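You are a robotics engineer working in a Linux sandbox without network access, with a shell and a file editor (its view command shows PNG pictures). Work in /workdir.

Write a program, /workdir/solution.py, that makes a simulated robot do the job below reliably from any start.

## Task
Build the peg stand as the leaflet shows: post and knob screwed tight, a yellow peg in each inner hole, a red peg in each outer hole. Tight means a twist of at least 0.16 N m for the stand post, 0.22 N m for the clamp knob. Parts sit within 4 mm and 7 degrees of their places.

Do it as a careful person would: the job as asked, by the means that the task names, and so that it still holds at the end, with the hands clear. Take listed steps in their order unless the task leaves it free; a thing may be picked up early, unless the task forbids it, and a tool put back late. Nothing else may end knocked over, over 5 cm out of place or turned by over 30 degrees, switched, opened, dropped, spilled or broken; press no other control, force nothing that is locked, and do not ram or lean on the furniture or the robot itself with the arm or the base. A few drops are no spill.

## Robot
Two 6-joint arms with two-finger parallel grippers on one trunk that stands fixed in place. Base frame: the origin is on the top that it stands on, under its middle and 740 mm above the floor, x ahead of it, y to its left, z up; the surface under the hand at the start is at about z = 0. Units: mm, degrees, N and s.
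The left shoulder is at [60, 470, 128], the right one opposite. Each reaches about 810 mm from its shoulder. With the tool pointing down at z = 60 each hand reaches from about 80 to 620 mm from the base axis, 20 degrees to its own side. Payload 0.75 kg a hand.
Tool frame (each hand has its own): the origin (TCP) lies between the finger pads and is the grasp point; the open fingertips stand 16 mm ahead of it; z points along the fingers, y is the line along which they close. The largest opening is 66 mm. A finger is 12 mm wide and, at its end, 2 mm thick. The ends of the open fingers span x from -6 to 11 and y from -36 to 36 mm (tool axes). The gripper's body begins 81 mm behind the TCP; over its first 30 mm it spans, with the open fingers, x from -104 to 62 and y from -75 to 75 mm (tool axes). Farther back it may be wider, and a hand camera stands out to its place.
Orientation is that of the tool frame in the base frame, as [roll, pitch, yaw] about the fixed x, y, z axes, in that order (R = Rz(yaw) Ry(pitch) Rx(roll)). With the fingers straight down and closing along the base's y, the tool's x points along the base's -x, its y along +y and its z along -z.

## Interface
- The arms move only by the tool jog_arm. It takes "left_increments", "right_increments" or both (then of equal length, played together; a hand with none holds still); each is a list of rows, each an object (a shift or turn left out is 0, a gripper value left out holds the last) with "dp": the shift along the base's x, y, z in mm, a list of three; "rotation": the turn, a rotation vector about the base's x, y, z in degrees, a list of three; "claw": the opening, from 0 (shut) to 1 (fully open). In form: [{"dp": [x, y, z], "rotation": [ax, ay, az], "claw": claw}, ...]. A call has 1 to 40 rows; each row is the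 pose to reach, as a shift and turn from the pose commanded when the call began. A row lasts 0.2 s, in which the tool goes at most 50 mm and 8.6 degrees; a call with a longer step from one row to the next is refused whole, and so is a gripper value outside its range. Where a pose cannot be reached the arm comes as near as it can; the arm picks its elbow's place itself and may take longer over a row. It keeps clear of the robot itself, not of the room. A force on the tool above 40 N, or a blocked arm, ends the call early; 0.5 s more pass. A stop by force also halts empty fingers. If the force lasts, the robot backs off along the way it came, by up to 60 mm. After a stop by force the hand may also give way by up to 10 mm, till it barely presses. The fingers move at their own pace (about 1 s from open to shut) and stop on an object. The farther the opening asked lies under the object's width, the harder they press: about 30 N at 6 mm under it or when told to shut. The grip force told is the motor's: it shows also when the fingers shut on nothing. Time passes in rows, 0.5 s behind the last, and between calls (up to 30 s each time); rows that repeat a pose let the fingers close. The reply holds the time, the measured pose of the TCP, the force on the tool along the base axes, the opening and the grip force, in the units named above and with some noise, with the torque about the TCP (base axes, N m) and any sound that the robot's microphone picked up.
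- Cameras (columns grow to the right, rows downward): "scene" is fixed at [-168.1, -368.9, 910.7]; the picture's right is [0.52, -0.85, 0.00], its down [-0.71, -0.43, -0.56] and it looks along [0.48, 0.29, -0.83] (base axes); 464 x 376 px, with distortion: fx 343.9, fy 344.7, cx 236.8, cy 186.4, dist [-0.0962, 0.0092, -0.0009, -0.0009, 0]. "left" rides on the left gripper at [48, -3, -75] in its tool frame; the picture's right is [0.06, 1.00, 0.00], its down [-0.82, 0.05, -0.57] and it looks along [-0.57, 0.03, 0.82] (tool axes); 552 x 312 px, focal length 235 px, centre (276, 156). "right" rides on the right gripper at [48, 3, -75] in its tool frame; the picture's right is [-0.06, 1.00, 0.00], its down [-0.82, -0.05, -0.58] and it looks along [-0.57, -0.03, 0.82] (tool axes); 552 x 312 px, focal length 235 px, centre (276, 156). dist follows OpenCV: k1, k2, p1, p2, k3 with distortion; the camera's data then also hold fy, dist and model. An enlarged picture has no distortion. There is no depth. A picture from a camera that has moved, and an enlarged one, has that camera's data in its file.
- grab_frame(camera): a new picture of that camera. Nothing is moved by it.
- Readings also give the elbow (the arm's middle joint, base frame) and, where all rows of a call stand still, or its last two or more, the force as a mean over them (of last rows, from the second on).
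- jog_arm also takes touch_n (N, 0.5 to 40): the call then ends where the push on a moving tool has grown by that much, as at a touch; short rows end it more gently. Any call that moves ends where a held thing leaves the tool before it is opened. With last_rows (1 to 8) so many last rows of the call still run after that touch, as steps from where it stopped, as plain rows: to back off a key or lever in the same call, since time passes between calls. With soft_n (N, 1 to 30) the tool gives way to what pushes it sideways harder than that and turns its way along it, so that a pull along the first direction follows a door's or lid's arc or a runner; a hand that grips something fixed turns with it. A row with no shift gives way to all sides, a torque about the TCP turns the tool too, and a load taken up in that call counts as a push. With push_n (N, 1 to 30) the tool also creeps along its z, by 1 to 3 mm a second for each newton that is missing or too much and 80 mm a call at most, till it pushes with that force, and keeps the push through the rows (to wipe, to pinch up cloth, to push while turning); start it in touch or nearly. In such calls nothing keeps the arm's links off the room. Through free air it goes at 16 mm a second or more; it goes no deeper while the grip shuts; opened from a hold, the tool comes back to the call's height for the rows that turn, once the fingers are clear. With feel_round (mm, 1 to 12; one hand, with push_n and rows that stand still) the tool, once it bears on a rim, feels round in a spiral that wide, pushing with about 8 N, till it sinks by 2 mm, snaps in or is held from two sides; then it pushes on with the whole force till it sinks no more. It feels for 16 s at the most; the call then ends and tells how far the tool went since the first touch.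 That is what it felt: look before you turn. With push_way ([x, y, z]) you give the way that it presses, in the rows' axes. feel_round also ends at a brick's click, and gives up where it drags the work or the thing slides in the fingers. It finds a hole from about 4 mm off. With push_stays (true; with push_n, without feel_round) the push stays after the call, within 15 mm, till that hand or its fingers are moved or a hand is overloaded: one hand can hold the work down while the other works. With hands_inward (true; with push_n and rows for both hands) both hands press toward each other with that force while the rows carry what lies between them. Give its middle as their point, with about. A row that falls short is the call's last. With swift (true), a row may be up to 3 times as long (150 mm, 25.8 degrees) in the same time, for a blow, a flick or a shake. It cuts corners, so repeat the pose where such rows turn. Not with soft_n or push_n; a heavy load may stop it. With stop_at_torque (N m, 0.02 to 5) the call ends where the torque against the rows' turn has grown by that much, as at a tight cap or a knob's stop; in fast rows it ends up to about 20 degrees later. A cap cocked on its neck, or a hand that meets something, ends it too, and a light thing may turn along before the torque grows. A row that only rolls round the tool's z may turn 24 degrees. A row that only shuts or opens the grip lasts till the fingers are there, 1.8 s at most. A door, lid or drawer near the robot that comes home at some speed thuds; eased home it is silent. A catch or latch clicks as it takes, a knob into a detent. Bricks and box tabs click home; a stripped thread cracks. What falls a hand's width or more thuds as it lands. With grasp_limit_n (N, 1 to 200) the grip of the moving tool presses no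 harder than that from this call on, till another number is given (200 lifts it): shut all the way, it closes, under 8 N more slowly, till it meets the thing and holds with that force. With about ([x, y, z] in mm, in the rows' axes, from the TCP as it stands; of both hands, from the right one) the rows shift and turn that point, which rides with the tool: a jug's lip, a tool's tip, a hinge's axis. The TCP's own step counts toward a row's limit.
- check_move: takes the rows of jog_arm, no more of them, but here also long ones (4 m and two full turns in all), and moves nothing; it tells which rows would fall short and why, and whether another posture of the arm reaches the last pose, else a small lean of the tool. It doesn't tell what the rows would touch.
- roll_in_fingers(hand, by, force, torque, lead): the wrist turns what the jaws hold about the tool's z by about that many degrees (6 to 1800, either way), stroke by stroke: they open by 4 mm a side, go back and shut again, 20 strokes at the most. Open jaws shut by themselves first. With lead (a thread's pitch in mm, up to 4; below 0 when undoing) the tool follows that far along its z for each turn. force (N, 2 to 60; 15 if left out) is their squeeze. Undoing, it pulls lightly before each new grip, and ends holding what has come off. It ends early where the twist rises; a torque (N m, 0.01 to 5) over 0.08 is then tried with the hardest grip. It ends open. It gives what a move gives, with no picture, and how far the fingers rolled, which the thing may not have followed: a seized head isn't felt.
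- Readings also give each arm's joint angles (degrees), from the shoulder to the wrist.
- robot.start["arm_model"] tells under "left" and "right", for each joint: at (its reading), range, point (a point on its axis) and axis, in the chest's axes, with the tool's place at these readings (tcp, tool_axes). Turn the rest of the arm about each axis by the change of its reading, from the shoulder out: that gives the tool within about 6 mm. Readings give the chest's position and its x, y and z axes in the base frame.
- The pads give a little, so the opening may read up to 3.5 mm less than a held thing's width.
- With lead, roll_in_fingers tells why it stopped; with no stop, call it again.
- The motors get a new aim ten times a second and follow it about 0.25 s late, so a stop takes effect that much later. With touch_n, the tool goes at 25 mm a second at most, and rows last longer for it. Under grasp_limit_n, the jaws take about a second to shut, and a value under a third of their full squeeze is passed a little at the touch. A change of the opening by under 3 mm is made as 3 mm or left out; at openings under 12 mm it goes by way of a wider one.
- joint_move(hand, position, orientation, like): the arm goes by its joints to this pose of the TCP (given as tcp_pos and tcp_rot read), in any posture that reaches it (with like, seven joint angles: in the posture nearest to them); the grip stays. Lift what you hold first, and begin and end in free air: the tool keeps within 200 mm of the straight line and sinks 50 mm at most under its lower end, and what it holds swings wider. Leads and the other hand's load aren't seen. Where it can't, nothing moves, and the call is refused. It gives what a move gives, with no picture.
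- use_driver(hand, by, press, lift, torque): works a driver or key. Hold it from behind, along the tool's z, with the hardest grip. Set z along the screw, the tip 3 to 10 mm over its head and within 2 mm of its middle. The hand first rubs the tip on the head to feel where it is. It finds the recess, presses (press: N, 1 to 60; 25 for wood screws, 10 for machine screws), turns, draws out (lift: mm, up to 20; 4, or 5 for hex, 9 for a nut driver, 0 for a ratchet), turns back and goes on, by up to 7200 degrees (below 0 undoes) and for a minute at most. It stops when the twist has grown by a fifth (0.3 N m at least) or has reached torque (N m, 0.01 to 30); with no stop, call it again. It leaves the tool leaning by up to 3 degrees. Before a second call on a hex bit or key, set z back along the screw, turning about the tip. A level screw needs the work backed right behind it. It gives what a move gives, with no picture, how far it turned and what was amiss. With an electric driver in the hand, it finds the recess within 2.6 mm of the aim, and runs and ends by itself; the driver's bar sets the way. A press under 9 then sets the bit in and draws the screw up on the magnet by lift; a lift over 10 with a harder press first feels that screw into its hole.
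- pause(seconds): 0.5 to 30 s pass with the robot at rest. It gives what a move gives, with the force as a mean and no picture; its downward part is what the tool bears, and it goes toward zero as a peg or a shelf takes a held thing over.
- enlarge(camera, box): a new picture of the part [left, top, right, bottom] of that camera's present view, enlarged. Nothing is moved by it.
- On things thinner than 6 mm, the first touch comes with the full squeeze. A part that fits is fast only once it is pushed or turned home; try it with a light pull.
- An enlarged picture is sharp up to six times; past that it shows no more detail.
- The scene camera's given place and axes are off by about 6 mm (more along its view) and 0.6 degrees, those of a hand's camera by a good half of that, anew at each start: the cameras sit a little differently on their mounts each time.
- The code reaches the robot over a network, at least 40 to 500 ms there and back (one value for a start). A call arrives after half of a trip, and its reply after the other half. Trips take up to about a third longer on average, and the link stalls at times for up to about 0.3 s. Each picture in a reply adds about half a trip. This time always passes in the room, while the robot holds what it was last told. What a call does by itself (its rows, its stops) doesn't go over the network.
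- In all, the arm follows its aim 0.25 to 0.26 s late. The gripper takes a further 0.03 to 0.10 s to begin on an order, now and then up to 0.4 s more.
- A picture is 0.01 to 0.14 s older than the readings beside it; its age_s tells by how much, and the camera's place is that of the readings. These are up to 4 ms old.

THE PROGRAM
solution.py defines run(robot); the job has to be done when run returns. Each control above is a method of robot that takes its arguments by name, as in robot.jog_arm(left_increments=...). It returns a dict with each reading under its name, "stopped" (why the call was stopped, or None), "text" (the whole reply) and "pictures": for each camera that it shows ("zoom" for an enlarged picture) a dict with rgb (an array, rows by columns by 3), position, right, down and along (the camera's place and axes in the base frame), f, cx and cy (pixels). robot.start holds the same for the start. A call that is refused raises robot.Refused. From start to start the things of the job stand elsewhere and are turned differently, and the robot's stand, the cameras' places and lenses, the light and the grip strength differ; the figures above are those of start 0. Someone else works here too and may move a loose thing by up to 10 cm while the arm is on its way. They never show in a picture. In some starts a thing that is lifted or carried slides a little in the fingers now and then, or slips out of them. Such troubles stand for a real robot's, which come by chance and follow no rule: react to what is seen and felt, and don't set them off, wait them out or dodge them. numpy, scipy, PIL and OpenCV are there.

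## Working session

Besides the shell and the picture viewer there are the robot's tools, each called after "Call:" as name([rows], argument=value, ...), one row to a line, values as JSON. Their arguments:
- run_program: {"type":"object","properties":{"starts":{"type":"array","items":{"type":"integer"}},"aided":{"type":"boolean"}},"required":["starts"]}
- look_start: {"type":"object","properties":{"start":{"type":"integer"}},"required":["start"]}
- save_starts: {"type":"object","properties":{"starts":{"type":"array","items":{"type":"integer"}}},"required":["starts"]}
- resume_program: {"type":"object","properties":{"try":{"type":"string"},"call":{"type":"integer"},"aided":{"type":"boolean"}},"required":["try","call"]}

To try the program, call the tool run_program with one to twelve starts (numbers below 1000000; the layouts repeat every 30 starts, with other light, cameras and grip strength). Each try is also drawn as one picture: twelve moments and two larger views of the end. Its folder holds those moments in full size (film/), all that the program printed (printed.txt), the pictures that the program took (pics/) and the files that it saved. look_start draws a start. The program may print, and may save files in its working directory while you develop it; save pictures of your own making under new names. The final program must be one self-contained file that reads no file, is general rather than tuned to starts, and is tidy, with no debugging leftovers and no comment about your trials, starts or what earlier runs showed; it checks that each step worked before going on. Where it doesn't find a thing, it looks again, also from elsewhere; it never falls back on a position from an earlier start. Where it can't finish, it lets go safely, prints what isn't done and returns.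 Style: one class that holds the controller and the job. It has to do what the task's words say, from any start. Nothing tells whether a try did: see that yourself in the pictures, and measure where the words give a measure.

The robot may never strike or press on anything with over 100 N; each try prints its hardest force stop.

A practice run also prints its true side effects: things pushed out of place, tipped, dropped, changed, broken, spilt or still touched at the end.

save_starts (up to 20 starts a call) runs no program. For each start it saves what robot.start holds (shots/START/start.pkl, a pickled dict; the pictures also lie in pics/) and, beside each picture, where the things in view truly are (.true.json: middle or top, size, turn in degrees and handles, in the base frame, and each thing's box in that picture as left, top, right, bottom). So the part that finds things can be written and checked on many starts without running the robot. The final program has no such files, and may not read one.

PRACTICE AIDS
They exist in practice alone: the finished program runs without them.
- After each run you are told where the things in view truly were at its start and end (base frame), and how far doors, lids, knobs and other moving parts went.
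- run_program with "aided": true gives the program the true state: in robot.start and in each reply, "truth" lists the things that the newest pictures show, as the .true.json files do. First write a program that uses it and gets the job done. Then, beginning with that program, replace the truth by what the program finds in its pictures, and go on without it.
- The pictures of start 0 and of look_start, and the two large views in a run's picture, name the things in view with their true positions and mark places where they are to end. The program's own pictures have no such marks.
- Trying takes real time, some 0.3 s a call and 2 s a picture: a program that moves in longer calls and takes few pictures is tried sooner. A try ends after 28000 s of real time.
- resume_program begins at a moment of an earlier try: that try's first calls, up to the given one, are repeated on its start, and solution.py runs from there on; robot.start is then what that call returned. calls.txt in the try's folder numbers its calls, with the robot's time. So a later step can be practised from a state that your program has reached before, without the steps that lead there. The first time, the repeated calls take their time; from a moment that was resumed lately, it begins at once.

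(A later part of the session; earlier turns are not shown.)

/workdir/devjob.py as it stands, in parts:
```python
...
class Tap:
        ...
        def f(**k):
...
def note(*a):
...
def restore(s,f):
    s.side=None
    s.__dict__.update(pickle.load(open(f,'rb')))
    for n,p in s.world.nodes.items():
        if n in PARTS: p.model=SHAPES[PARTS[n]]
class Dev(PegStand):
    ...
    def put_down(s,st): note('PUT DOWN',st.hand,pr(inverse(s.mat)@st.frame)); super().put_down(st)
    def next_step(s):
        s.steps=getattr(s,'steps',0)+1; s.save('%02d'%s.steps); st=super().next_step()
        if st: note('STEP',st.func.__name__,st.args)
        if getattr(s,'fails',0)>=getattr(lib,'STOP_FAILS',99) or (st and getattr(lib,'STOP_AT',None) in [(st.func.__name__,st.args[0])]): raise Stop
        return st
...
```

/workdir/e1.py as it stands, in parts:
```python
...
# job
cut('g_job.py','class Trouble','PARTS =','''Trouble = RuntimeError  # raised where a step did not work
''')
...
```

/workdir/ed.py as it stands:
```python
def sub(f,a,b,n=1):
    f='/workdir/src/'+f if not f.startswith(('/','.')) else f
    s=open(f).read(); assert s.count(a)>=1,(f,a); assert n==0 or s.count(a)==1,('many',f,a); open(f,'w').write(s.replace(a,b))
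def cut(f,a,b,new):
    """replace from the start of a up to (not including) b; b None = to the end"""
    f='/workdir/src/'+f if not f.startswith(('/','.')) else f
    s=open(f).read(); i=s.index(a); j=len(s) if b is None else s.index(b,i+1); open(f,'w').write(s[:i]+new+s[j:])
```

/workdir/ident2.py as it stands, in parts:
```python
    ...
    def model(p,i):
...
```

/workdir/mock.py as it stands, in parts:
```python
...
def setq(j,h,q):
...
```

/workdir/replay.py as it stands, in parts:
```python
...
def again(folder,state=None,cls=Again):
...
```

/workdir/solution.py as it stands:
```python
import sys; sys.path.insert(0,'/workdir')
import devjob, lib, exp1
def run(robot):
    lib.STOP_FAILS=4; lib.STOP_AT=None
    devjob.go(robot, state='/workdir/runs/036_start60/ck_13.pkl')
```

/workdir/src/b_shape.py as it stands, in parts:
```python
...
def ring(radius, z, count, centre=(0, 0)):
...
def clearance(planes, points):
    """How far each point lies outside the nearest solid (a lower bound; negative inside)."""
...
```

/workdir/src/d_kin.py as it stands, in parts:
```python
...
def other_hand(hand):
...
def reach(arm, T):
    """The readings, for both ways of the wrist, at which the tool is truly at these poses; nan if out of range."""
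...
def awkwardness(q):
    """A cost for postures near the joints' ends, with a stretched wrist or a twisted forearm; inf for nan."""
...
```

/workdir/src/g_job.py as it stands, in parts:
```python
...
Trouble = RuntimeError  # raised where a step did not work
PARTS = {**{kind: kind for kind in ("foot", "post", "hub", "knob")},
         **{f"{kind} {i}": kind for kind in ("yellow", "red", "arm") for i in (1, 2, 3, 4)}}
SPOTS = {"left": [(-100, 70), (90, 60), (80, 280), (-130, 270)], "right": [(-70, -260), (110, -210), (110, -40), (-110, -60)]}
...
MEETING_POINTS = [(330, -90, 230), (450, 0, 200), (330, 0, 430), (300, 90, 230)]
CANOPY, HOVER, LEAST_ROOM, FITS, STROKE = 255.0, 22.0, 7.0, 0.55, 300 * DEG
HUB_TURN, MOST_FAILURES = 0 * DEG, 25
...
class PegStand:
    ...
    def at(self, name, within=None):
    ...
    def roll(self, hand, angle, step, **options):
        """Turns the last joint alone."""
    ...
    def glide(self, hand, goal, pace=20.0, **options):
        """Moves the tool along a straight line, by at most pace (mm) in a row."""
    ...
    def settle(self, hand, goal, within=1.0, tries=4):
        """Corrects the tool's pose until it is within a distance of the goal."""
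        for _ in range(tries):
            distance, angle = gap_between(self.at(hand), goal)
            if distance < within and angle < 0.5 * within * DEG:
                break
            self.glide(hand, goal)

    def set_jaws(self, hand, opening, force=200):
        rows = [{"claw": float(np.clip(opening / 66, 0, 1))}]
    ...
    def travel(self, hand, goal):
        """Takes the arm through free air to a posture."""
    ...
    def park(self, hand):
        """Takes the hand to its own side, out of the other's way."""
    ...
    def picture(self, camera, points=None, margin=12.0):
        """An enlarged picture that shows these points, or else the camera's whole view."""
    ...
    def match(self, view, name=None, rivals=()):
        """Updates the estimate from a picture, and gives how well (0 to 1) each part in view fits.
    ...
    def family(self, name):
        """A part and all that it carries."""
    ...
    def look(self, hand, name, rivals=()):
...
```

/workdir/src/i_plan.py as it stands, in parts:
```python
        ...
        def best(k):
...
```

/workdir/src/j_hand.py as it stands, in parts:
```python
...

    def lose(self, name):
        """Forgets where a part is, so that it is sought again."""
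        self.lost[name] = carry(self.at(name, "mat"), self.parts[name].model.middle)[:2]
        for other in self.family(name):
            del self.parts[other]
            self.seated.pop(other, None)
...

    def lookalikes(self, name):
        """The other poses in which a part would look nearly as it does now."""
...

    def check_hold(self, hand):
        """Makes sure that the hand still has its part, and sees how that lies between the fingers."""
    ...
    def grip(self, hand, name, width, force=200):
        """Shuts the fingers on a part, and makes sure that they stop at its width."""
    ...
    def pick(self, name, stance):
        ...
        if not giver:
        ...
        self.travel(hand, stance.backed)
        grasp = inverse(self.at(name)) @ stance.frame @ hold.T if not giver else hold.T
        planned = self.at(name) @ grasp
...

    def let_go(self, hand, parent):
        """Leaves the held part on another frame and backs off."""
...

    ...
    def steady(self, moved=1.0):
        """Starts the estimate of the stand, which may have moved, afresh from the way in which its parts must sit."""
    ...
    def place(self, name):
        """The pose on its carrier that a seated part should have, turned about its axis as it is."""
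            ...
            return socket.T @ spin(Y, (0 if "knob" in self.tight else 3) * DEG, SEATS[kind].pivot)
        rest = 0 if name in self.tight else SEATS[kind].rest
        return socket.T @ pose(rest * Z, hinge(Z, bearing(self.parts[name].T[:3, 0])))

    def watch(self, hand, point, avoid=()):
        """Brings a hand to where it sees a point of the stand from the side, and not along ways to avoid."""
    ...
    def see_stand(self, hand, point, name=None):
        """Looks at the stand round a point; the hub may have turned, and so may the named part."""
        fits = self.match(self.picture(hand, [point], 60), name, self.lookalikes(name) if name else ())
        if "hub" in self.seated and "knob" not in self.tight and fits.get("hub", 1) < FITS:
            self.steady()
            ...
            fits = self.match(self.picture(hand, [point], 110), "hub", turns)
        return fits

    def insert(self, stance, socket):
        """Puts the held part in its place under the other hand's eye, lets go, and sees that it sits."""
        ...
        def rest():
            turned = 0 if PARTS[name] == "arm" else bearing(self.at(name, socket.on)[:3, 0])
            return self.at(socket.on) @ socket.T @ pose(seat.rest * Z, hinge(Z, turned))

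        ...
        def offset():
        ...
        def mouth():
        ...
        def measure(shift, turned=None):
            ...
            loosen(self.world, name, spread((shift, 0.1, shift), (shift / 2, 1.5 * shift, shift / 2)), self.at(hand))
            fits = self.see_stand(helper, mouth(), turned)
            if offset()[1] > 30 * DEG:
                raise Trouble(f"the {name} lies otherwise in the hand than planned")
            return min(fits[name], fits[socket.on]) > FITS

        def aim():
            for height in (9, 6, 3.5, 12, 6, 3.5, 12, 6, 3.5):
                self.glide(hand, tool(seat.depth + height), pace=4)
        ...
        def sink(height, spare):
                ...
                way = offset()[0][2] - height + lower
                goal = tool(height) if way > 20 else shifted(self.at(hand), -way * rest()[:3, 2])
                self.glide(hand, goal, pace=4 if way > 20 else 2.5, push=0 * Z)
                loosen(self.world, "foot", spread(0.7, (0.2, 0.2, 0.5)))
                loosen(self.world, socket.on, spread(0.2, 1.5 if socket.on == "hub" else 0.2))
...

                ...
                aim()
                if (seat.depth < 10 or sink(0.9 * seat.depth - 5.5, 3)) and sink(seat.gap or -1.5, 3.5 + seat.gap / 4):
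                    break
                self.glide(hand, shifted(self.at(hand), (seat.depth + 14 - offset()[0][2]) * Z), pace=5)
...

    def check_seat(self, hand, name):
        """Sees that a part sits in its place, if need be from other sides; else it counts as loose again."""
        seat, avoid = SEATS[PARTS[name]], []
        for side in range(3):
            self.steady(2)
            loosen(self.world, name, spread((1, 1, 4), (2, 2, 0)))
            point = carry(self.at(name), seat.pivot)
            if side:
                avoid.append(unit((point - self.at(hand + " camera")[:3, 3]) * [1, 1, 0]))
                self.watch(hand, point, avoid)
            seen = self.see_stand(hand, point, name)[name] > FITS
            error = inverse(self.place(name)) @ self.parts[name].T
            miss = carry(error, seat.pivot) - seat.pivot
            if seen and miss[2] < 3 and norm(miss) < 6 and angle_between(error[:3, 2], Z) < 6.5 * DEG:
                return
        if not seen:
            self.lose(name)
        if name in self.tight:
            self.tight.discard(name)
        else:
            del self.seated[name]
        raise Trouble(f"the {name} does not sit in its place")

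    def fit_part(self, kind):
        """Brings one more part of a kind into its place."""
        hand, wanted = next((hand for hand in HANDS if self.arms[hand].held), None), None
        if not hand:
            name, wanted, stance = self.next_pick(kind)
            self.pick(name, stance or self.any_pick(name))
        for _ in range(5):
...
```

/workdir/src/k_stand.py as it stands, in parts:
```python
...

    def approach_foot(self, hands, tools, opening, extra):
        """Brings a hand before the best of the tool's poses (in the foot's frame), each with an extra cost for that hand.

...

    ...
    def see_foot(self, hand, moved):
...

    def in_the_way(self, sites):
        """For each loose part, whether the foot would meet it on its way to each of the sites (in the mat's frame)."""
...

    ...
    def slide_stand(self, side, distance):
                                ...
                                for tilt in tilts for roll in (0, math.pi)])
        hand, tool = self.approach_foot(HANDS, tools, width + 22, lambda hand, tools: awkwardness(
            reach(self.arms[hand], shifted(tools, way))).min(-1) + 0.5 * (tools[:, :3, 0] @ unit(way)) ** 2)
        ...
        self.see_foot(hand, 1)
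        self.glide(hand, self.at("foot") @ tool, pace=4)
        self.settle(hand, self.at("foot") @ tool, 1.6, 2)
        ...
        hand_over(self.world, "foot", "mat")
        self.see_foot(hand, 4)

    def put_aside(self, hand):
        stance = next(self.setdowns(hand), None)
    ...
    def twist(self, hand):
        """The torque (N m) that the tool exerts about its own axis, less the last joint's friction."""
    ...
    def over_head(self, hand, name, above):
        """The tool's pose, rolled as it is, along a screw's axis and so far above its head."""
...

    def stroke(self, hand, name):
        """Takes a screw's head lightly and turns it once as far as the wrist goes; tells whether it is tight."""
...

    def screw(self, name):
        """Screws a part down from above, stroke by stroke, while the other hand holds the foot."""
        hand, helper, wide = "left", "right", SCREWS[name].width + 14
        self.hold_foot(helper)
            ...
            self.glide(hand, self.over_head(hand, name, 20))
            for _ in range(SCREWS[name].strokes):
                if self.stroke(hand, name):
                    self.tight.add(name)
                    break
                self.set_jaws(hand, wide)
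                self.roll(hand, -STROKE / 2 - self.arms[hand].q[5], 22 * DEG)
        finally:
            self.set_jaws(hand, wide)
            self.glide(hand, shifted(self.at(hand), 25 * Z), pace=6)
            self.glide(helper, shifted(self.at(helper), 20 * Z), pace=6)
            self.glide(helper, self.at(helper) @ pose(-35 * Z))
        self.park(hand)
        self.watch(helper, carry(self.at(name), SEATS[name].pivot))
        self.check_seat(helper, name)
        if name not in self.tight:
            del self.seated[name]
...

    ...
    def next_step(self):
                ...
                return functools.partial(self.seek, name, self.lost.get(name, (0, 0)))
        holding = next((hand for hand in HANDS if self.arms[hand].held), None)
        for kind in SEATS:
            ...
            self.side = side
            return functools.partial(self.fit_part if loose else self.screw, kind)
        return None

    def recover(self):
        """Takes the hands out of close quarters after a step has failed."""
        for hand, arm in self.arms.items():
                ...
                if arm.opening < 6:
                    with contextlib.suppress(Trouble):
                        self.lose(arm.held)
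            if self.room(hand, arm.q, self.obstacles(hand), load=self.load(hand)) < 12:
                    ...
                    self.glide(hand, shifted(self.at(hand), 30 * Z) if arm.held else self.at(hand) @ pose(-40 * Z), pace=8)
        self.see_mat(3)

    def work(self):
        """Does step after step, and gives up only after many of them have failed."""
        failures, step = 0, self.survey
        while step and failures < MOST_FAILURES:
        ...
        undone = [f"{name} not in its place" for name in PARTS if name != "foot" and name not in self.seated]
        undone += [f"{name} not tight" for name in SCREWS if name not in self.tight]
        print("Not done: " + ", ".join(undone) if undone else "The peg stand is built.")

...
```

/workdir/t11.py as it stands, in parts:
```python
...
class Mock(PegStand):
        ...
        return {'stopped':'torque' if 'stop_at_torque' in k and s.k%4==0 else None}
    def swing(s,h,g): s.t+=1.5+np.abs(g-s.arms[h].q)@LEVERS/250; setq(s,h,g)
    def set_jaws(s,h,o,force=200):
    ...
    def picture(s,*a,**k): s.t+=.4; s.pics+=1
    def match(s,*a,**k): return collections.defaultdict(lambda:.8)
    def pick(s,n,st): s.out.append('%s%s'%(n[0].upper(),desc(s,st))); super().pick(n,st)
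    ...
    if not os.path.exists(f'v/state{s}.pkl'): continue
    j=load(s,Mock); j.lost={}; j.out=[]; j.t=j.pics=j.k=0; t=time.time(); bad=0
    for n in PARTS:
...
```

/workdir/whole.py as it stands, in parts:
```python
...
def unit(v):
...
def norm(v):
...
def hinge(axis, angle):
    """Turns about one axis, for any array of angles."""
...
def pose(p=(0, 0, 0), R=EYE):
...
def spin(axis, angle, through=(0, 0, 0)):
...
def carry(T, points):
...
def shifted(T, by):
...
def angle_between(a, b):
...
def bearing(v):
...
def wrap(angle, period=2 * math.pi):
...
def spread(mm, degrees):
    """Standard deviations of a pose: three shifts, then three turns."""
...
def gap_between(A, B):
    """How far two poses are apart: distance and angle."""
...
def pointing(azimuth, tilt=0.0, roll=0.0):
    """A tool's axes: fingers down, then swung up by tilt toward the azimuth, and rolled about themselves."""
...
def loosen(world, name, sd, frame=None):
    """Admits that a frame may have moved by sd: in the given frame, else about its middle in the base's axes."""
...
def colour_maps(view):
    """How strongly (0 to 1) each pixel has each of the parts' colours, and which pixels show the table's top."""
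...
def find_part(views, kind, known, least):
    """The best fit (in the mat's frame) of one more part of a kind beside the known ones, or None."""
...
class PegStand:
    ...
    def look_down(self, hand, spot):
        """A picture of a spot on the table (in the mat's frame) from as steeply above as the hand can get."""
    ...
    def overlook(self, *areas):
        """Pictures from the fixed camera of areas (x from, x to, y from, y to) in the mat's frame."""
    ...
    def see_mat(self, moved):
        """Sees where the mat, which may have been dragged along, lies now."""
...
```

```bash
cd /workdir && cat > e2.py <<'E'
from ed import *
cut('j_hand.py','    def lose(','    def lookalikes(','''    def forget(self, name):
        """Forgets where a part is, so that it is sought again."""
        self.lost[name] = carry(self.at(name, "mat"), self.parts[name].model.middle)[:2]
        for other in self.family(name):
            del self.parts[other]
            self.seated.pop(other, None)
            self.tight.discard(other)
        for arm in self.arms.values():
            arm.held = None if arm.held == name else arm.held

    def lose(self, name):
        """Gives a step up because a part, or the foot with all on it, has to be sought."""
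        if name == "foot":
            self.lost[name] = self.at(name, "mat")[:2, 3]
        else:
            self.forget(name)
        raise Trouble(f"the {name} is not where it was")

''')
cut('j_hand.py','        grasp = inverse(self.at(name)) @ stance.frame','    def let_go(','''        frame = pose() if giver else inverse(self.at(name)) @ stance.frame
        grasp, on_stand = frame @ hold.T, part.parent in PARTS
        planned = self.at(name) @ grasp
        for back, sd in ((20, spread((5, 5, 1.5), (2, 2, 5))), (0, spread(1, 0.5))):
            loosen(self.world, name, sd)
            if self.look(hand, name, self.lookalikes(name) if back else ())[name] < FITS and not giver:
                self.lose(name)
            distance, angle = gap_between(planned, self.at(name) @ grasp)
            if distance > 10 or angle > 10 * DEG:
                raise Trouble(f"the {name} lies otherwise than planned")
            stopped = self.glide(hand, self.at(name) @ grasp @ pose(-back * Z), pace=8 if back else 4)["stopped"]
        if not stopped:
            self.settle(hand, self.at(name) @ grasp, 1.6, 2)
        self.grip(hand, name, hold.width)
        if giver:
            self.let_go(giver, hand)
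        elif on_stand:
            self.draw_out(hand, name)
        put(self.world, name, hand, hold.askew @ inverse(pose(R=frame[:3, :3]) @ hold.T), np.zeros(6))
        arm.held, arm.hold = name, hold
        if giver:
            self.park(giver)
        else:
            self.glide(hand, shifted(self.at(hand), (RISE - 20 * on_stand) * Z), pace=8)
        loosen(self.world, name, spread((1.5, 0.3, 1.5), 1.5), self.at(hand))
        self.check_hold(hand)

    def draw_out(self, hand, name):
        """Begins to lift a part off the stand, and lets go if it does not come easily."""
        start = self.at(hand)
        for height in (10, 20):
            self.glide(hand, shifted(start, height * Z), pace=3, push=0 * Z)
            if self.at(hand)[2, 3] < start[2, 3] + height - 8:
                self.glide(hand, self.at(hand))
                self.set_jaws(hand, self.arms[hand].opening + 16)
                raise Trouble(f"the {name} sticks")

''')
sub('j_hand.py','''        rest = 0 if name in self.tight else SEATS[kind].rest
''','''        rest = socket.proud + (name not in self.tight) * SEATS[kind].rest
''')
sub('j_hand.py','''        return fits

    def insert''','''        fits["stand"] = np.mean([fits[part] for part in ("foot", *self.seated) if part in fits and part != name] or 0)
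        return fits

    def insert''')
sub('j_hand.py','''the hub may have turned, and so may the named part."""''','''the hub may have turned, and so may the named part.

        Gives how well the parts fit, and under "stand" how well the rest of the stand does."""''')
sub('j_hand.py','''            turned = 0 if PARTS[name] == "arm" else bearing(self.at(name, socket.on)[:3, 0])
''','''            turned = bearing(self.at(name, socket.on)[:3, 0]) - bearing(socket.T[:3, 0])
            turned -= seat.keyed * wrap(turned, 2 * math.pi / len(ALIKE[PARTS[name]]))
''')
sub('j_hand.py','''            fits = self.see_stand(helper, mouth(), turned)
            if offset()''','''            fits = self.see_stand(helper, mouth(), turned)
            if fits["stand"] < 0.8 * FITS:
                self.steady(4)
                fits = self.see_stand(helper, mouth())
            if turned and fits["stand"] < 0.8 * FITS:
                self.lose("foot")
            if offset()''')
sub('j_hand.py','''                goal = tool(height) if way > 20 else shifted(self.at(hand), -way * rest()[:3, 2])
                self.glide(hand, goal, pace=4 if way > 20 else 2.5, push=0 * Z)
''','''                if way > 20:
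                    self.glide(hand, tool(height), pace=4, push=0 * Z)
                else:
                    self.glide(hand, shifted(self.at(hand), -way * rest()[:3, 2]), pace=2.5, push=-lower * (way < seat.snug > height) * Z)
''')
sub('j_hand.py','''                if (seat.depth < 10 or sink(0.9 * seat.depth - 5.5, 3)) and sink(seat.gap or -1.5, 3.5 + seat.gap / 4):
                    break''','''                entered = seat.depth < 10 or sink(0.9 * seat.depth - 5.5, 3)
                if entered and (sink(seat.gap or -1.5, 3.5 + seat.gap / 4) or offset()[0][2] < seat.snug):
                    break''')
cut('j_hand.py','    def check_seat(','    def fit_part(','''    def check_seat(self, hand, name):
        """Sees that a part sits in its place, if need be from other sides; else it counts as loose again.

        Of a snug part, it notes how far that still has to be pressed."""
        seat, socket, avoid = SEATS[PARTS[name]], self.seated[name], []
        socket.proud = 0.0
        for side in range(3):
            self.steady(2 + side)
            loosen(self.world, name, spread((1, 1, 4), (2, 2, 0)))
            point = carry(self.at(name), seat.pivot)
            if side:
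                avoid.append(unit((point - self.at(hand + " camera")[:3, 3]) * [1, 1, 0]))
                self.watch(hand, point, avoid)
            fits = self.see_stand(hand, point, name)
            error = inverse(self.place(name)) @ self.parts[name].T
            miss = carry(error, seat.pivot) - seat.pivot
            if fits[name] > FITS + 0.1 * (side < 2) and norm(miss[:2]) < 5 and angle_between(error[:3, 2], Z) < 6.5 * DEG:
                socket.proud = miss[2] if seat.snug and miss[2] > 2.5 else 0.0
                if -5 < miss[2] - socket.proud < 3:
                    return
        if fits[name] < FITS:
            self.lose(name if fits["stand"] > 0.8 * FITS else "foot")
        if name in self.tight:
            self.tight.discard(name)
        else:
            del self.seated[name]
        raise Trouble(f"the {name} does not sit in its place")

''')
cut('k_stand.py','    def approach_foot(','    def in_the_way(','''    def approach(self, name, hands, tools, opening, extra):
        """Brings a hand before the best of the tool's poses (in the frame of a part of the stand), each with an extra cost.

        Gives the hand and that pose."""
        tools, hold = self.at(name) @ tools, Record(T=pose(), opening=opening)
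        stances = [self.stances(hand, None, tools, [hold], 25.0, extra(hand, tools)).best(0) for hand in hands]
        stance = min(filter(None, stances), key=lambda stance: stance.cost, default=None)
        if not stance:
            raise Trouble(f"no hand can get at the {name}")
        tool = inverse(self.at(name)) @ stance.frame
        self.park(other_hand(stance.hand))
        self.set_jaws(stance.hand, 66)
        self.travel(stance.hand, stance.backed)
        self.see_again(stance.hand, name, 4)
        self.set_jaws(stance.hand, opening)
        return stance.hand, tool

    def press(self, hand, way, force=20):
        self.glide(hand, shifted(self.at(hand), -way * Z), pace=2.5, push=-force * Z)

    def lift_off(self, hand):
        self.glide(hand, shifted(self.at(hand), 20 * Z), pace=6)
        self.glide(hand, self.at(hand) @ pose(-35 * Z))

    def hold_foot(self, hand):
        """Presses the foot down on the mat with shut fingers."""
        axes = pointing(*np.mgrid[0:360:15, 25:56:10].reshape(2, -1) * DEG)
        toward = bearing(carry(inverse(self.at("foot")), SHOULDER[hand]))
        tools = np.concatenate([pose(tip - axes @ FINGERTIP, axes) for tip in hinge(Z, toward + np.array([-30, 0, 30]) * DEG) @ [55, 0, 21]])
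        tool = self.approach("foot", [hand], tools, 3, lambda _, tools: 3 * tools[:, 2, 2] ** 2)[1]
        self.glide(hand, shifted(self.at("foot") @ tool, 2 * Z), pace=8)
        self.press(hand, 10)

    def press_home(self, name):
        """Presses a peg that stands proud into its hole with shut fingers, harder at each try."""
        socket = self.seated[name]
        socket.presses += 1
        axes = pointing(*np.mgrid[0:360:15, 10:56:15].reshape(2, -1) * DEG)
        tools = pose((PEG_HEAD[-1][1] + 5) * Z - axes @ (FINGERTIP + 5 * X), axes)
        hand, tool = self.approach(name, HANDS, tools, 3, lambda _, tools: 2 - 2 * tools[:, 2, 2] ** 2)
        for height, pace in ((4, 8), (-5, 3)):
            self.glide(hand, shifted(self.at(name) @ tool, height * Z), pace)
        self.press(hand, socket.proud + 1, 5 * socket.presses)
        self.lift_off(hand)
        self.review(hand, name)

    def review(self, hand, name):
        self.watch(hand, carry(self.at(name), SEATS[PARTS[name]].pivot))
        self.check_seat(hand, name)

    def see_again(self, hand, name, moved):
        """Sees a part of the stand, which may have moved."""
        self.steady(moved)
        view = self.picture(hand, carry(self.at(name), self.parts[name].model.corners), 15)
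        if self.match(view, "foot", shifted(self.parts["foot"].T, ring(2 * moved, 0, 5)))[name] < FITS:
            self.lose("foot")

    def overlook_stand(self, turns=()):
        """How well the stand's parts fit a picture from the fixed camera; the hub may have made one of the turns."""
        self.steady(3)
        names = ["foot", *self.seated]
        view = self.picture("scene", np.vstack([carry(self.at(name), self.parts[name].model.corners) for name in names]), 30)
        fits = self.match(view, "hub", [self.parts["hub"].T @ spin(Z, angle) for angle in turns if "hub" in names])
        return {name: fits[name] for name in names if name in fits}

    def seek_stand(self):
        """Seeks the foot with all that stands on it: with the fixed camera, then with the hands out of its way, then from above."""
        foot, self.side = self.parts["foot"], None
        for attempt in range(3):
            views = []
            for hand in HANDS * (attempt > 0):
                with contextlib.suppress(Trouble):
                    self.park(hand)
                    self.floor = STAND_HEIGHT * bool(self.seated)
                    views += [self.look_down(hand, spot) for spot in SPOTS[hand] * (attempt > 1)]
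                    self.park(hand)
                self.floor = 0.0
            x, y = self.lost["foot"]
            views += self.overlook((x - 170, x + 170, y - 170, y + 170), (-230, 200, -330, 330))
            for view in views:
                colour_maps(view)
            others = [(part.model, self.at(name, "mat")) for name, part in self.parts.items() if name not in self.family("foot")]
            found = find_part(views, "foot", others, 0.45)
            if found:
                put(self.world, "foot", "mat", found.T @ spin(Z, bearing(foot.T[:3, 0]) - bearing(found.T[:3, 0])), spread(3, (1, 1, 0)))
                if np.mean([*self.overlook_stand(np.arange(8, 360, 8) * DEG).values()] or 0) > FITS:
                    del self.lost["foot"]
                    return
        raise Trouble("cannot find the foot")

''')
cut('k_stand.py','        hand, tool = self.approach_foot(HANDS','        self.glide(hand, self.at("foot") @ tool, pace=4)','''
        def at_the_end(hand, tools):
            wrists = (shifted(tools, way) @ pose(-(BACK + HAND_LENGTH + 20) * Z))[:, :3, 3]
            cramped = ((55 - clearance(TRUNK.planes, wrists)).clip(0) / 15) ** 2
            return awkwardness(reach(self.arms[hand], shifted(tools, way))).min(-1) + cramped + 0.5 * (tools[:, :3, 0] @ unit(way)) ** 2

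        hand, tool = self.approach("foot", HANDS, tools, width + 22, at_the_end)
        self.glide(hand, self.at("foot") @ tool @ pose(-20 * Z), pace=8)
        self.see_again(hand, "foot", 1)
''')
sub('k_stand.py','        self.see_foot(hand, 4)\n\n    def put_aside','        self.see_again(hand, "foot", 4)\n\n    def put_aside')
cut('k_stand.py','    def stroke(','    def screw(','''    def take_head(self, hand, name, roll, force):
        """Opens the fingers, rolls the wrist back, and takes a screw's head by its middle."""
        self.set_jaws(hand, SCREWS[name].width + 16)
        self.roll(hand, roll - self.arms[hand].q[5], 22 * DEG)
        loosen(self.world, name, spread(0.5, (0.3, 0.3, 0)))
        if self.look(hand, name)[name] < FITS:
            self.see_again(hand, name, 5)
        self.settle(hand, self.over_head(hand, name, 0), 1.1, 3)
        self.grip(hand, name, SCREWS[name].width, force)

    def stroke(self, hand, name):
        """Turns a screw with a light grip once as far as the wrist goes, and tells whether it has come to bear."""
        arm = self.arms[hand]
        self.take_head(hand, name, -STROKE / 2, 12)
        start = arm.q[5]
        stopped = self.roll(hand, STROKE / 2 - start, 12 * DEG, push=-3 * Z, stop_at_torque=0.12)["stopped"]
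        self.parts[name].T = self.parts[name].T @ pose((start - arm.q[5]) / (2 * math.pi) * SCREWS[name].pitch * Z)
        return bool(stopped)

    def tighten(self, hand, name):
        """Turns a screw on with a hard grip, a little at a time, and tells whether it has taken ample twist."""
        spec, twists = SCREWS[name], [0.0]
        self.press(other_hand(hand), 5)
        self.take_head(hand, name, 0, 200)
        while max(twists) < 1.5 * spec.twist and len(twists) < 12 and self.arms[hand].opening > spec.width - 5:
            self.roll(hand, 6 * DEG, 2 * DEG, push=-3 * Z)
            twists.append(self.twist(hand))
        return max(twists) > (1.5 if len(twists) < 12 else 1.2) * spec.twist

''')
sub('k_stand.py','SCREWS[name].width + 14','SCREWS[name].width + 16')
sub('k_stand.py','''            for _ in range(SCREWS[name].strokes):
                if self.stroke(hand, name):
                    self.tight.add(name)
                    break
                self.set_jaws(hand, wide)
                self.roll(hand, -STROKE / 2 - self.arms[hand].q[5], 22 * DEG)
''','''            if any(self.stroke(hand, name) and self.tighten(hand, name) for _ in range(SCREWS[name].strokes)):
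                self.tight.add(name)
''')
sub('k_stand.py','''            self.glide(helper, shifted(self.at(helper), 20 * Z), pace=6)
            self.glide(helper, self.at(helper) @ pose(-35 * Z))
        self.park(hand)
        self.watch(helper, carry(self.at(name), SEATS[name].pivot))
        self.check_seat(helper, name)
''','''            self.lift_off(helper)
        self.park(hand)
        self.review(helper, name)
''')
cut('k_stand.py','    def next_step(','        holding = next(','''    def inspect(self):
        """Takes the hands clear, and sees that the stand is whole and each peg still hangs in its hole."""
        for hand in HANDS:
            self.park(hand)
        fits = self.overlook_stand()
        if np.mean([*fits.values()] or 0) < FITS:
            self.lose("foot")
        for name in [name for name in self.seated if PARTS[name] in PEGS and fits.get(name, 0) < FITS + 0.1]:
            hand = min(HANDS, key=lambda h: abs(norm(self.at(name)[:3, 3] - SHOULDER[h]) - 520))
            self.park(other_hand(hand))
            self.review(hand, name)
        self.inspected = True

    def next_step(self):
        """The first thing that is still to be done, in the leaflet's order, as a function; or None."""
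        if "foot" in self.lost:
            return self.seek_stand
        for name in PARTS:
            if name not in self.parts:
                return functools.partial(self.seek, name, self.lost.get(name, (0, 0)))
        for name, socket in self.seated.items():
            if socket.proud and socket.presses < 4:
                return functools.partial(self.press_home, name)
''')
sub('k_stand.py','''self.fit_part if loose else self.screw, kind)
        return None
''','''self.fit_part if loose else self.screw, kind)
        return None if self.inspected else self.inspect
''')
sub('k_stand.py','''        self.see_mat(3)

''','''        self.see_mat(3)
        if "foot" in self.parts and np.mean([*self.overlook_stand().values()] or 1) < 0.8 * FITS:
            self.lost["foot"] = self.at("foot", "mat")[:2, 3]

''')
sub('k_stand.py','''                    with contextlib.suppress(Trouble):
                        self.lose(arm.held)''','''                    self.forget(arm.held)''')
sub('k_stand.py','"""Takes the hands out of close quarters after a step has failed."""','"""Takes the hands out of close quarters after a step has failed, and sees whether the mat or the stand has moved."""')
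sub('k_stand.py','''        undone += [f"{name} not tight"''','''        undone += [f"{name} not pressed home" for name, socket in self.seated.items() if socket.proud]
        undone += [f"{name} not tight"''')
sub('k_stand.py','''        print("Not done: " + ", ".join(undone) if undone else "The peg stand is built.")''','''        undone += ["the finished stand not seen"] * (not self.inspected)
        print("Not done: " + ", ".join(undone) if undone else "The peg stand is built.")''')
sub('g_job.py','CANOPY, HOVER, LEAST_ROOM, FITS, STROKE = 255.0,','CANOPY, STAND_HEIGHT, HOVER, LEAST_ROOM, FITS, STROKE = 255.0, 295.0,')
sub('g_job.py','''            self.glide(hand, goal)

    def set_jaws''','''            if self.glide(hand, goal)["stopped"]:
                break

    def set_jaws''')
sub('./devjob.py',"        if st: note('STEP',st.func.__name__,st.args)","        if st and not hasattr(st,'func'): st=functools.partial(lambda _,f=st:f(),0); st.func.__name__=st.func.__defaults__[0].__name__\n        if st: note('STEP',st.func.__name__,st.args)")
sub('./devjob.py',"    s.side=None\n","    s.side=None; s.inspected=False\n")
sub('./t11.py',"/250; setq(s,h,g)","/250; setq(s,h,g); return True")
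sub('./t11.py',"return collections.defaultdict(lambda:.8)","return collections.defaultdict(lambda:.8,dict.fromkeys(s.parts,.8))")
sub('./t11.py',"j.lost={};","j.lost={}; j.inspected=False;")
E
python e2.py && export OMP_NUM_THREADS=1 && (timeout 500 python t11.py 0 4 8 12 13 & timeout 500 python t11.py 16 17 22 15 11; wait) 2>&1 | cut -c1-420
```

```text
0 slide Al0.0(t0 w27) down slide Pr0.0(t100) >0.0 screw Hr0.6(t40 w58) >0.3 Al0.5(t20 w27) >0.0 Al0.5(t10 w27) >0.0 Al0.0(t40 w27) >0.3 Al0.0(t30 w27) >0.1 Kr0.0(t40 w32) >0.0 screw slide . . . . . . . . | sim 1304 pics 177 cpu 29
16 slide Pr0.3(t60) >0.2 screw Hl0.0(t30 w58) >0.0 Al1.2(t30 w27) >0.1 Al0.0(t10 w27) >0.3 Al0.0(t30 w27) >0.1 Al0.0(t10 w27) >0.0 Kr0.1(t40 w32) >0.0 screw slide . . . . . . . . | sim 1245 pics 173 cpu 34
4 slide Pr0.6(t90) >0.0 screw Hr0.6(t40 w58) >0.6 Al0.0(t90 w11) >0.0 Al0.1(t0 w27) >0.0 Al0.0(t10 w27) >0.2 Al0.0(t20 w27) >0.0 Kr0.0(t40 w32) >0.0 screw slide . . . . . . . . | sim 1257 pics 173 cpu 28
17 slide Pl0.1(t60) >0.2 screw Hr0.2(t60 w58) >0.2 Al0.8(t10 w27) >0.0 Al0.9(t30 w27) >0.0 Al0.0(t10 w27) >0.2 Al0.0(t10 w27) >0.0 Kr0.1(t40 w32) >0.0 screw slide . . . . . . . . | sim 1244 pics 173 cpu 32
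8 slide Pr0.0(t90) >0.0 screw Hl0.4(t10 w58) >0.1 Al0.9(t10 w27) >0.0 Al0.0(t30 w27) >0.2 Al0.0(t30 w27) >0.1 Al0.1(t20 w27) >0.0 Kr0.0(t40 w32) >0.0 screw slide . . . . . . . . | sim 1274 pics 173 cpu 29
12 slide Al0.0(t0 w27) down slide Pl0.3(t90) >0.0 screw Hl0.3(t10 w58) >0.1 Al0.4(t90 w11) >0.1 Al1.0(t0 w27) >0.1 Al0.0(t0 w27) >0.5 Al0.0(t20 w27) >0.0 Kr0.0(t40 w32) >0.0 screw slide . . . . . . . . | sim 1283 pics 177 cpu 26
22 slide Al0.4(t10 w27) down slide Hl0.0(t0 w17) down slide Pr0.2(t100) >0.0 screw Hl0.6(t10 w58) >0.1 Al1.5(t30 w27) >0.1 Al0.5(t10 w27) >0.0 Al0.8(t30 w27) >0.3 Al0.0(t20 w27) >0.0 Kr0.1(t50 w32) >0.0 screw slide . . . . . . . . | sim 1370 pics 181 cpu 66
13 slide Al0.0(t0 w27) down slide Pr0.0(t90) >0.0 screw Hl0.1(t20 w58) >0.2 Al1.4(t170 w27) Ar0.0(t30 w27) >0.0 Al0.0(t30 w27) >0.2 Al0.0(t20 w27) >0.1 Al0.0(t10 w27) >0.0 Kr0.0(t40 w32) >0.0 screw slide . . . . . . . . | sim 1335 pics 181 cpu 32
15 slide Al0.5(t10 w27) down slide Pl0.0(t90) >0.0 screw Hl0.6(t20 w58) >0.1 Al0.8(t30 w27) >0.7 Al0.4(t20 w27) >0.0 Al0.0(t30 w27) >0.1 Al0.1(t10 w27) >0.0 Kr0.1(t50 w32) >0.0 screw slide . . . . . . . . | sim 1312 pics 177 cpu 64
11 slide Al0.0(t0 w27) down slide Pr0.0(t90) >0.0 screw Hl0.3(t20 w58) >0.0 Al0.7(t10 w27) >0.0 Al3.5(t20 w27) >0.3 Al0.0(t30 w27) >0.2 Al0.0(t20 w27) >0.0 Kr0.0(t40 w32) >0.0 screw slide . . . . . . . . | sim 1326 pics 177 cpu 32
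```

```bash
cd /workdir && ls && cat mk && wc -l src/* && cat devjob.py | head -150
```

```text
__pycache__
an1.py
an2.py
an3.py
cl.py
dev.py
devjob.py
e1.py
e2.py
ed.py
exp1.py
fing.py
geom.py
id1.py
id2.py
ident.pkl
ident.py
ident2.py
ident3.py
lay.py
lay2.py
lg
lib.py
mk
mock.py
mont.py
mt.py
obs2.pkl
ortho.py
pics
rawv.py
replay.py
rp.py
runs
shapefit.py
shots
sm
solution.py
src
src_bak1
src_bak2
src_bak3
start0
t1.py
t10.py
t11.py
t12.py
t13.py
t14.py
t15.py
t16.py
t17.py
t18.py
t19.py
t2.py
t20.py
t21.py
t22.py
t3.py
t4.py
t5.py
t6.py
t7.py
t8.py
t9.py
v
whole.py
#!/bin/bash
# mk [state] [fails] [stop_at]
cat > /workdir/solution.py <<E
import sys; sys.path.insert(0,'/workdir')
import devjob, lib
def run(robot):
    lib.STOP_FAILS=${2:-4}; lib.STOP_AT=${3:-None}
    devjob.go(robot, state=$( [ -n "$1" ] && echo "'/workdir/runs/$1.pkl'" || echo None))
E
   127 src/a_geo.py
   191 src/b_shape.py
   145 src/c_vision.py
   152 src/d_kin.py
   187 src/e_world.py
   177 src/f_find.py
    85 src/f_grasp.py
   338 src/g_job.py
    86 src/h_job.py
   156 src/i_plan.py
   284 src/j_hand.py
   305 src/k_stand.py
  2233 total
"""development wrapper: logging and checkpoints"""
from lib import *
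import traceback
np.set_printoptions(linewidth=200,suppress=True,precision=1)
KIND={'weighted foot':'foot','arm hub':'hub','clamp knob':'knob','red hanging peg':'red','yellow hanging peg':'yellow','peg arm':'arm','stand post':'post'}
class Tap:
    def __init__(s,robot,n=0): s.r=robot; s.n=n; s.start=robot.start; s.Refused=robot.Refused; s.t=0; s.truth=robot.start.get('truth'); s.last=None; pickle.dump(robot.start,open('start.pkl','wb')) if not hasattr(robot,'replay') else 0
    def __getattr__(s,name):
        if name.startswith('__'): raise AttributeError(name)
        def f(**k):
            s.n+=1
            try: r=getattr(s.r,name)(**k)
            except s.Refused as e: note('REFUSED',name,e); raise
            s.t=r.get('time_s',s.t); s.truth=r.get('truth',s.truth); s.last=r
            if name!='enlarge':
                with open('calls.pkl','ab') as fh: pickle.dump((s.n,name,k,{a:b for a,b in r.items() if a not in('text','pictures','truth')}),fh)
            extra=[l for l in r['text'].split('\n') if not l.startswith(('stops so far','left_','right_','time_s','chest','left joints','right joints')) and name!='enlarge']
            if extra or r.get('stopped'): note('  <%s>'%name,r.get('stopped'),' | '.join(extra)[:300])
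            return r
        return f
CUR=[None]; LOG=[]
def note(*a):
    if not LOG: LOG.append(open('log.txt','a'))
    t=CUR[0]; print('[%d %.0fs]'%(t.n,t.t) if t else '',*[round(x,2) if isinstance(x,float) else x for x in a],file=LOG[0],flush=True)
import lib; lib.note=note
def pr(T): return '%s %s'%(T[:3,3],Rotation.from_matrix(T[:3,:3]).as_euler('xyz',degrees=True))
def restore(s,f):
    s.side=None; s.inspected=False
    s.__dict__.update(pickle.load(open(f,'rb')))
    for n,p in s.world.nodes.items():
        if n in PARTS: p.model=SHAPES[PARTS[n]]
class Dev(PegStand):
    def __init__(s,robot,state=None):
        tap=CUR[0]=Tap(robot)
        if state:
            restore(s,state); tap.n=s.n; s.robot=tap; getattr(lib,'upgrade',lambda s:0)(s); hasattr(robot,'replay') or s.read(robot.start)
        else: super().__init__(tap)
    def save(s,tag):
        s.n=s.robot.n; d={k:v for k,v in s.__dict__.items() if k!='robot' and not callable(v)}
        pickle.dump(d,open(f'ck_{tag}.pkl','wb')); note('checkpoint',tag,'call',s.n)
    def match(s,view,*a,**k):
        r=super().match(view,*a,**k); im=draw(view,None)
        os.makedirs('o',exist_ok=True)
        with open('sights.pkl','ab') as fh: pickle.dump((s.robot.n,{x.name:(s.at(x.name,view.camera),x.quality) for x in view.sights}),fh)
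        for x in view.sights: draw(view,x.edges,im)
        cv2.imwrite('o/%04d.jpg'%s.robot.n,im,[1,85])
        note('  see',view.camera[0],'f%d'%view.f,'chi %.0f'%view.surprise,' '.join('%s:%.0f'%(x.name.replace(' fingers','F').replace(' ','').replace('yellow','y').replace('red','r'),100*x.quality) for x in view.sights if x.edges.share>0.2 and x.name!='mat'),'mat',[int(100*x.quality) for x in view.sights if x.name=='mat' and len(x.edges.points)>25])
        return r
    def terr(s,n):
        """estimate less truth"""
        if n not in s.parts: return ''
        c=carry(s.at(n),s.parts[n].model.middle); tr=[t for t in s.robot.truth or [] if KIND.get(t['name'])==PARTS[n]]
        if not tr: return '%s at %s'%(n,c)
        t=min(tr,key=lambda t:norm(t['centre']-c))
        return '%s true %s tilt %s yaw %.0f err %s dtilt %.1f'%(n,np.array(t['centre']),t['tilt'],t['yaw'],c-t['centre'],angle_between(s.at(n)[:3,2],Z)/DEG-t['tilt'])
    def est(s,n):
        T=s.at(n); return '%s mid %s z %s yaw %.1f'%(n,carry(T,s.parts[n].model.middle),T[:3,2]/DEG,bearing(T[:3,0])/DEG)
    def err(s,h,T):
        A=s.at(h); return '%s %s'%(A[:3,3]-T[:3,3],turn_vector(A@inverse(T))/DEG)
    def F(s,h): return 'F %s M %s'%(s.arms[h].force,(s.arms[h].torque*100))
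    def lead(s,h,path,push=None,**k):
        a=s.arms[h]; before=(a.q.copy(),a.lag.copy(),a.touching,a.drag.copy()); r=super().lead(h,path,push,**k)
        with open('leads.pkl','ab') as fh: pickle.dump((s.robot.n,h,before,np.array(path),push,a.q.copy(),bool(r['stopped']),a.held),fh)
        return r
    def glide(s,h,goal,*a,**k):
        d=goal[:3,3]-s.at(h)[:3,3]; r=super().glide(h,goal,*a,**k); note('   glide',h[0],d,'err',s.err(h,goal),'F',s.arms[h].force,'push' if 'push' in k else ''); return r
    def roll(s,h,*a,**k):
        r=super().roll(h,*a,**k); note('   roll',h[0],'%.0f'%(s.arms[h].q[5]/DEG),'twist %.2f'%s.twist(h),'F',s.arms[h].force,'open',s.arms[h].opening); return r
    def set_jaws(s,h,o,*a):
        r=super().set_jaws(h,o,*a); note('   jaws',h[0],o,'->',s.arms[h].opening,r[h+'_gripper_force']); return r
    def travel(s,h,g):
        n=s.robot.n; t=time.process_time(); super().travel(h,g); note('   travel',h[0],traceback.extract_stack()[-2].name,g/DEG,'calls',s.robot.n-n,'miss %.1f'%sweep(g-s.arms[h].q),'cpu %.1f'%(time.process_time()-t))
    def look(s,h,n,*a):
        r=super().look(h,n,*a); note('    ',s.terr(n)); return r
    def see_stand(s,h,p,*a):
        r=super().see_stand(h,p,*a); n=s.arms[other_hand(h)].held or list(s.seated)[-1]; note('    ',s.terr(n))
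        so=getattr(s,'socket',None)
        if so and so.on in s.parts and n in s.parts:
            T=inverse(so.T)@s.at(n,so.on); tip=SEATS[PARTS[n]].tip
            note('    ',s.terr(so.on),'| tip',carry(T,tip)-tip,'lean',T[:2,2]/DEG,'sd',np.sqrt(np.diag(doubt(s.world,n,so.on,tip))[:3]))
        return r
    def pick(s,n,st):
        note('PICK',n,st.hand,'cost %.1f'%st.cost,'w',st.hold.width,'T',st.hold.T[:3,3],'tilt %.0f'%(st.hold.tilt/DEG)); super().pick(n,st); note('  picked, slip',s.err(st.hand,s.at(n)@st.hold.T))
    def insert(s,st,so):
        s.socket=so; note('INSERT',s.arms[st.hand].held,st.hand,so.on,so.index,'cost %.1f'%st.cost); super().insert(st,so)
    def put_down(s,st): note('PUT DOWN',st.hand,pr(inverse(s.mat)@st.frame)); super().put_down(st)
    def next_step(s):
        s.steps=getattr(s,'steps',0)+1; s.save('%02d'%s.steps); st=super().next_step()
        if st and not hasattr(st,'func'): st=functools.partial(lambda _,f=st:f(),0); st.func.__name__=st.func.__defaults__[0].__name__
        if st: note('STEP',st.func.__name__,st.args)
        if getattr(s,'fails',0)>=getattr(lib,'STOP_FAILS',99) or (st and getattr(lib,'STOP_AT',None) in [(st.func.__name__,st.args[0])]): raise Stop
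        return st
    def recover(s):
        e=sys.exc_info()[1]; s.fails=getattr(s,'fails',0)+1
        note('TROUBLE',e,[f.name for f in traceback.extract_tb(e.__traceback__)][1:]); super().recover()
class Stop(BaseException): pass
def go(robot,state=None):
    j=Dev(robot,state)
    if state: j.survey=lambda:0; j.fails=0
    try: j.work()
    except Stop: print('stopped')
    except Exception: note('CRASH',traceback.format_exc()); print('CRASH',traceback.format_exc()[-400:])
```

```bash
cd /workdir && ./mk "" 6 && cat solution.py && python -c "import devjob" && cp -r src src_bak4 && cat sm lg
```

```text
import sys; sys.path.insert(0,'/workdir')
import devjob, lib
def run(robot):
    lib.STOP_FAILS=6; lib.STOP_AT=None
    devjob.go(robot, state=None)
#!/bin/bash
# one-line summary of each try of a run
for d in /workdir/runs/$1_*; do echo "== $(basename $d): $(grep -E 'STEP|TROUBLE|CRASH|PUT DOWN' $d/log.txt | sed -E "s/^\[([0-9]+) [0-9]+s\] /\1:/; s/STEP //; s/fit_part \('(.)[a-z]*',\)/\U\1/; s/slide_stand.*/slide/; s/screw .*/screw/; s/PUT DOWN.*/down/; s/seek \('([a-z0-9 ]*).*/seek \1/; s/TROUBLE (.*) \[.*'([a-z_]*)'\]/!!\1@\2/" | tr '\n' ' ')"; done
#!/bin/bash
# lg run from to [width]
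awk -v a=$2 -v b=$3 '{n=substr($1,2)+0; if(n>=a&&n<=b) print}' /workdir/runs/$1/log.txt | grep -v checkpoint | sed -E 's/(left|right)F:[0-9]+ ?//g; s/ +/ /g; s/\[ /[/g; s/ \]/]/g' | cut -c1-${4:-170}
```

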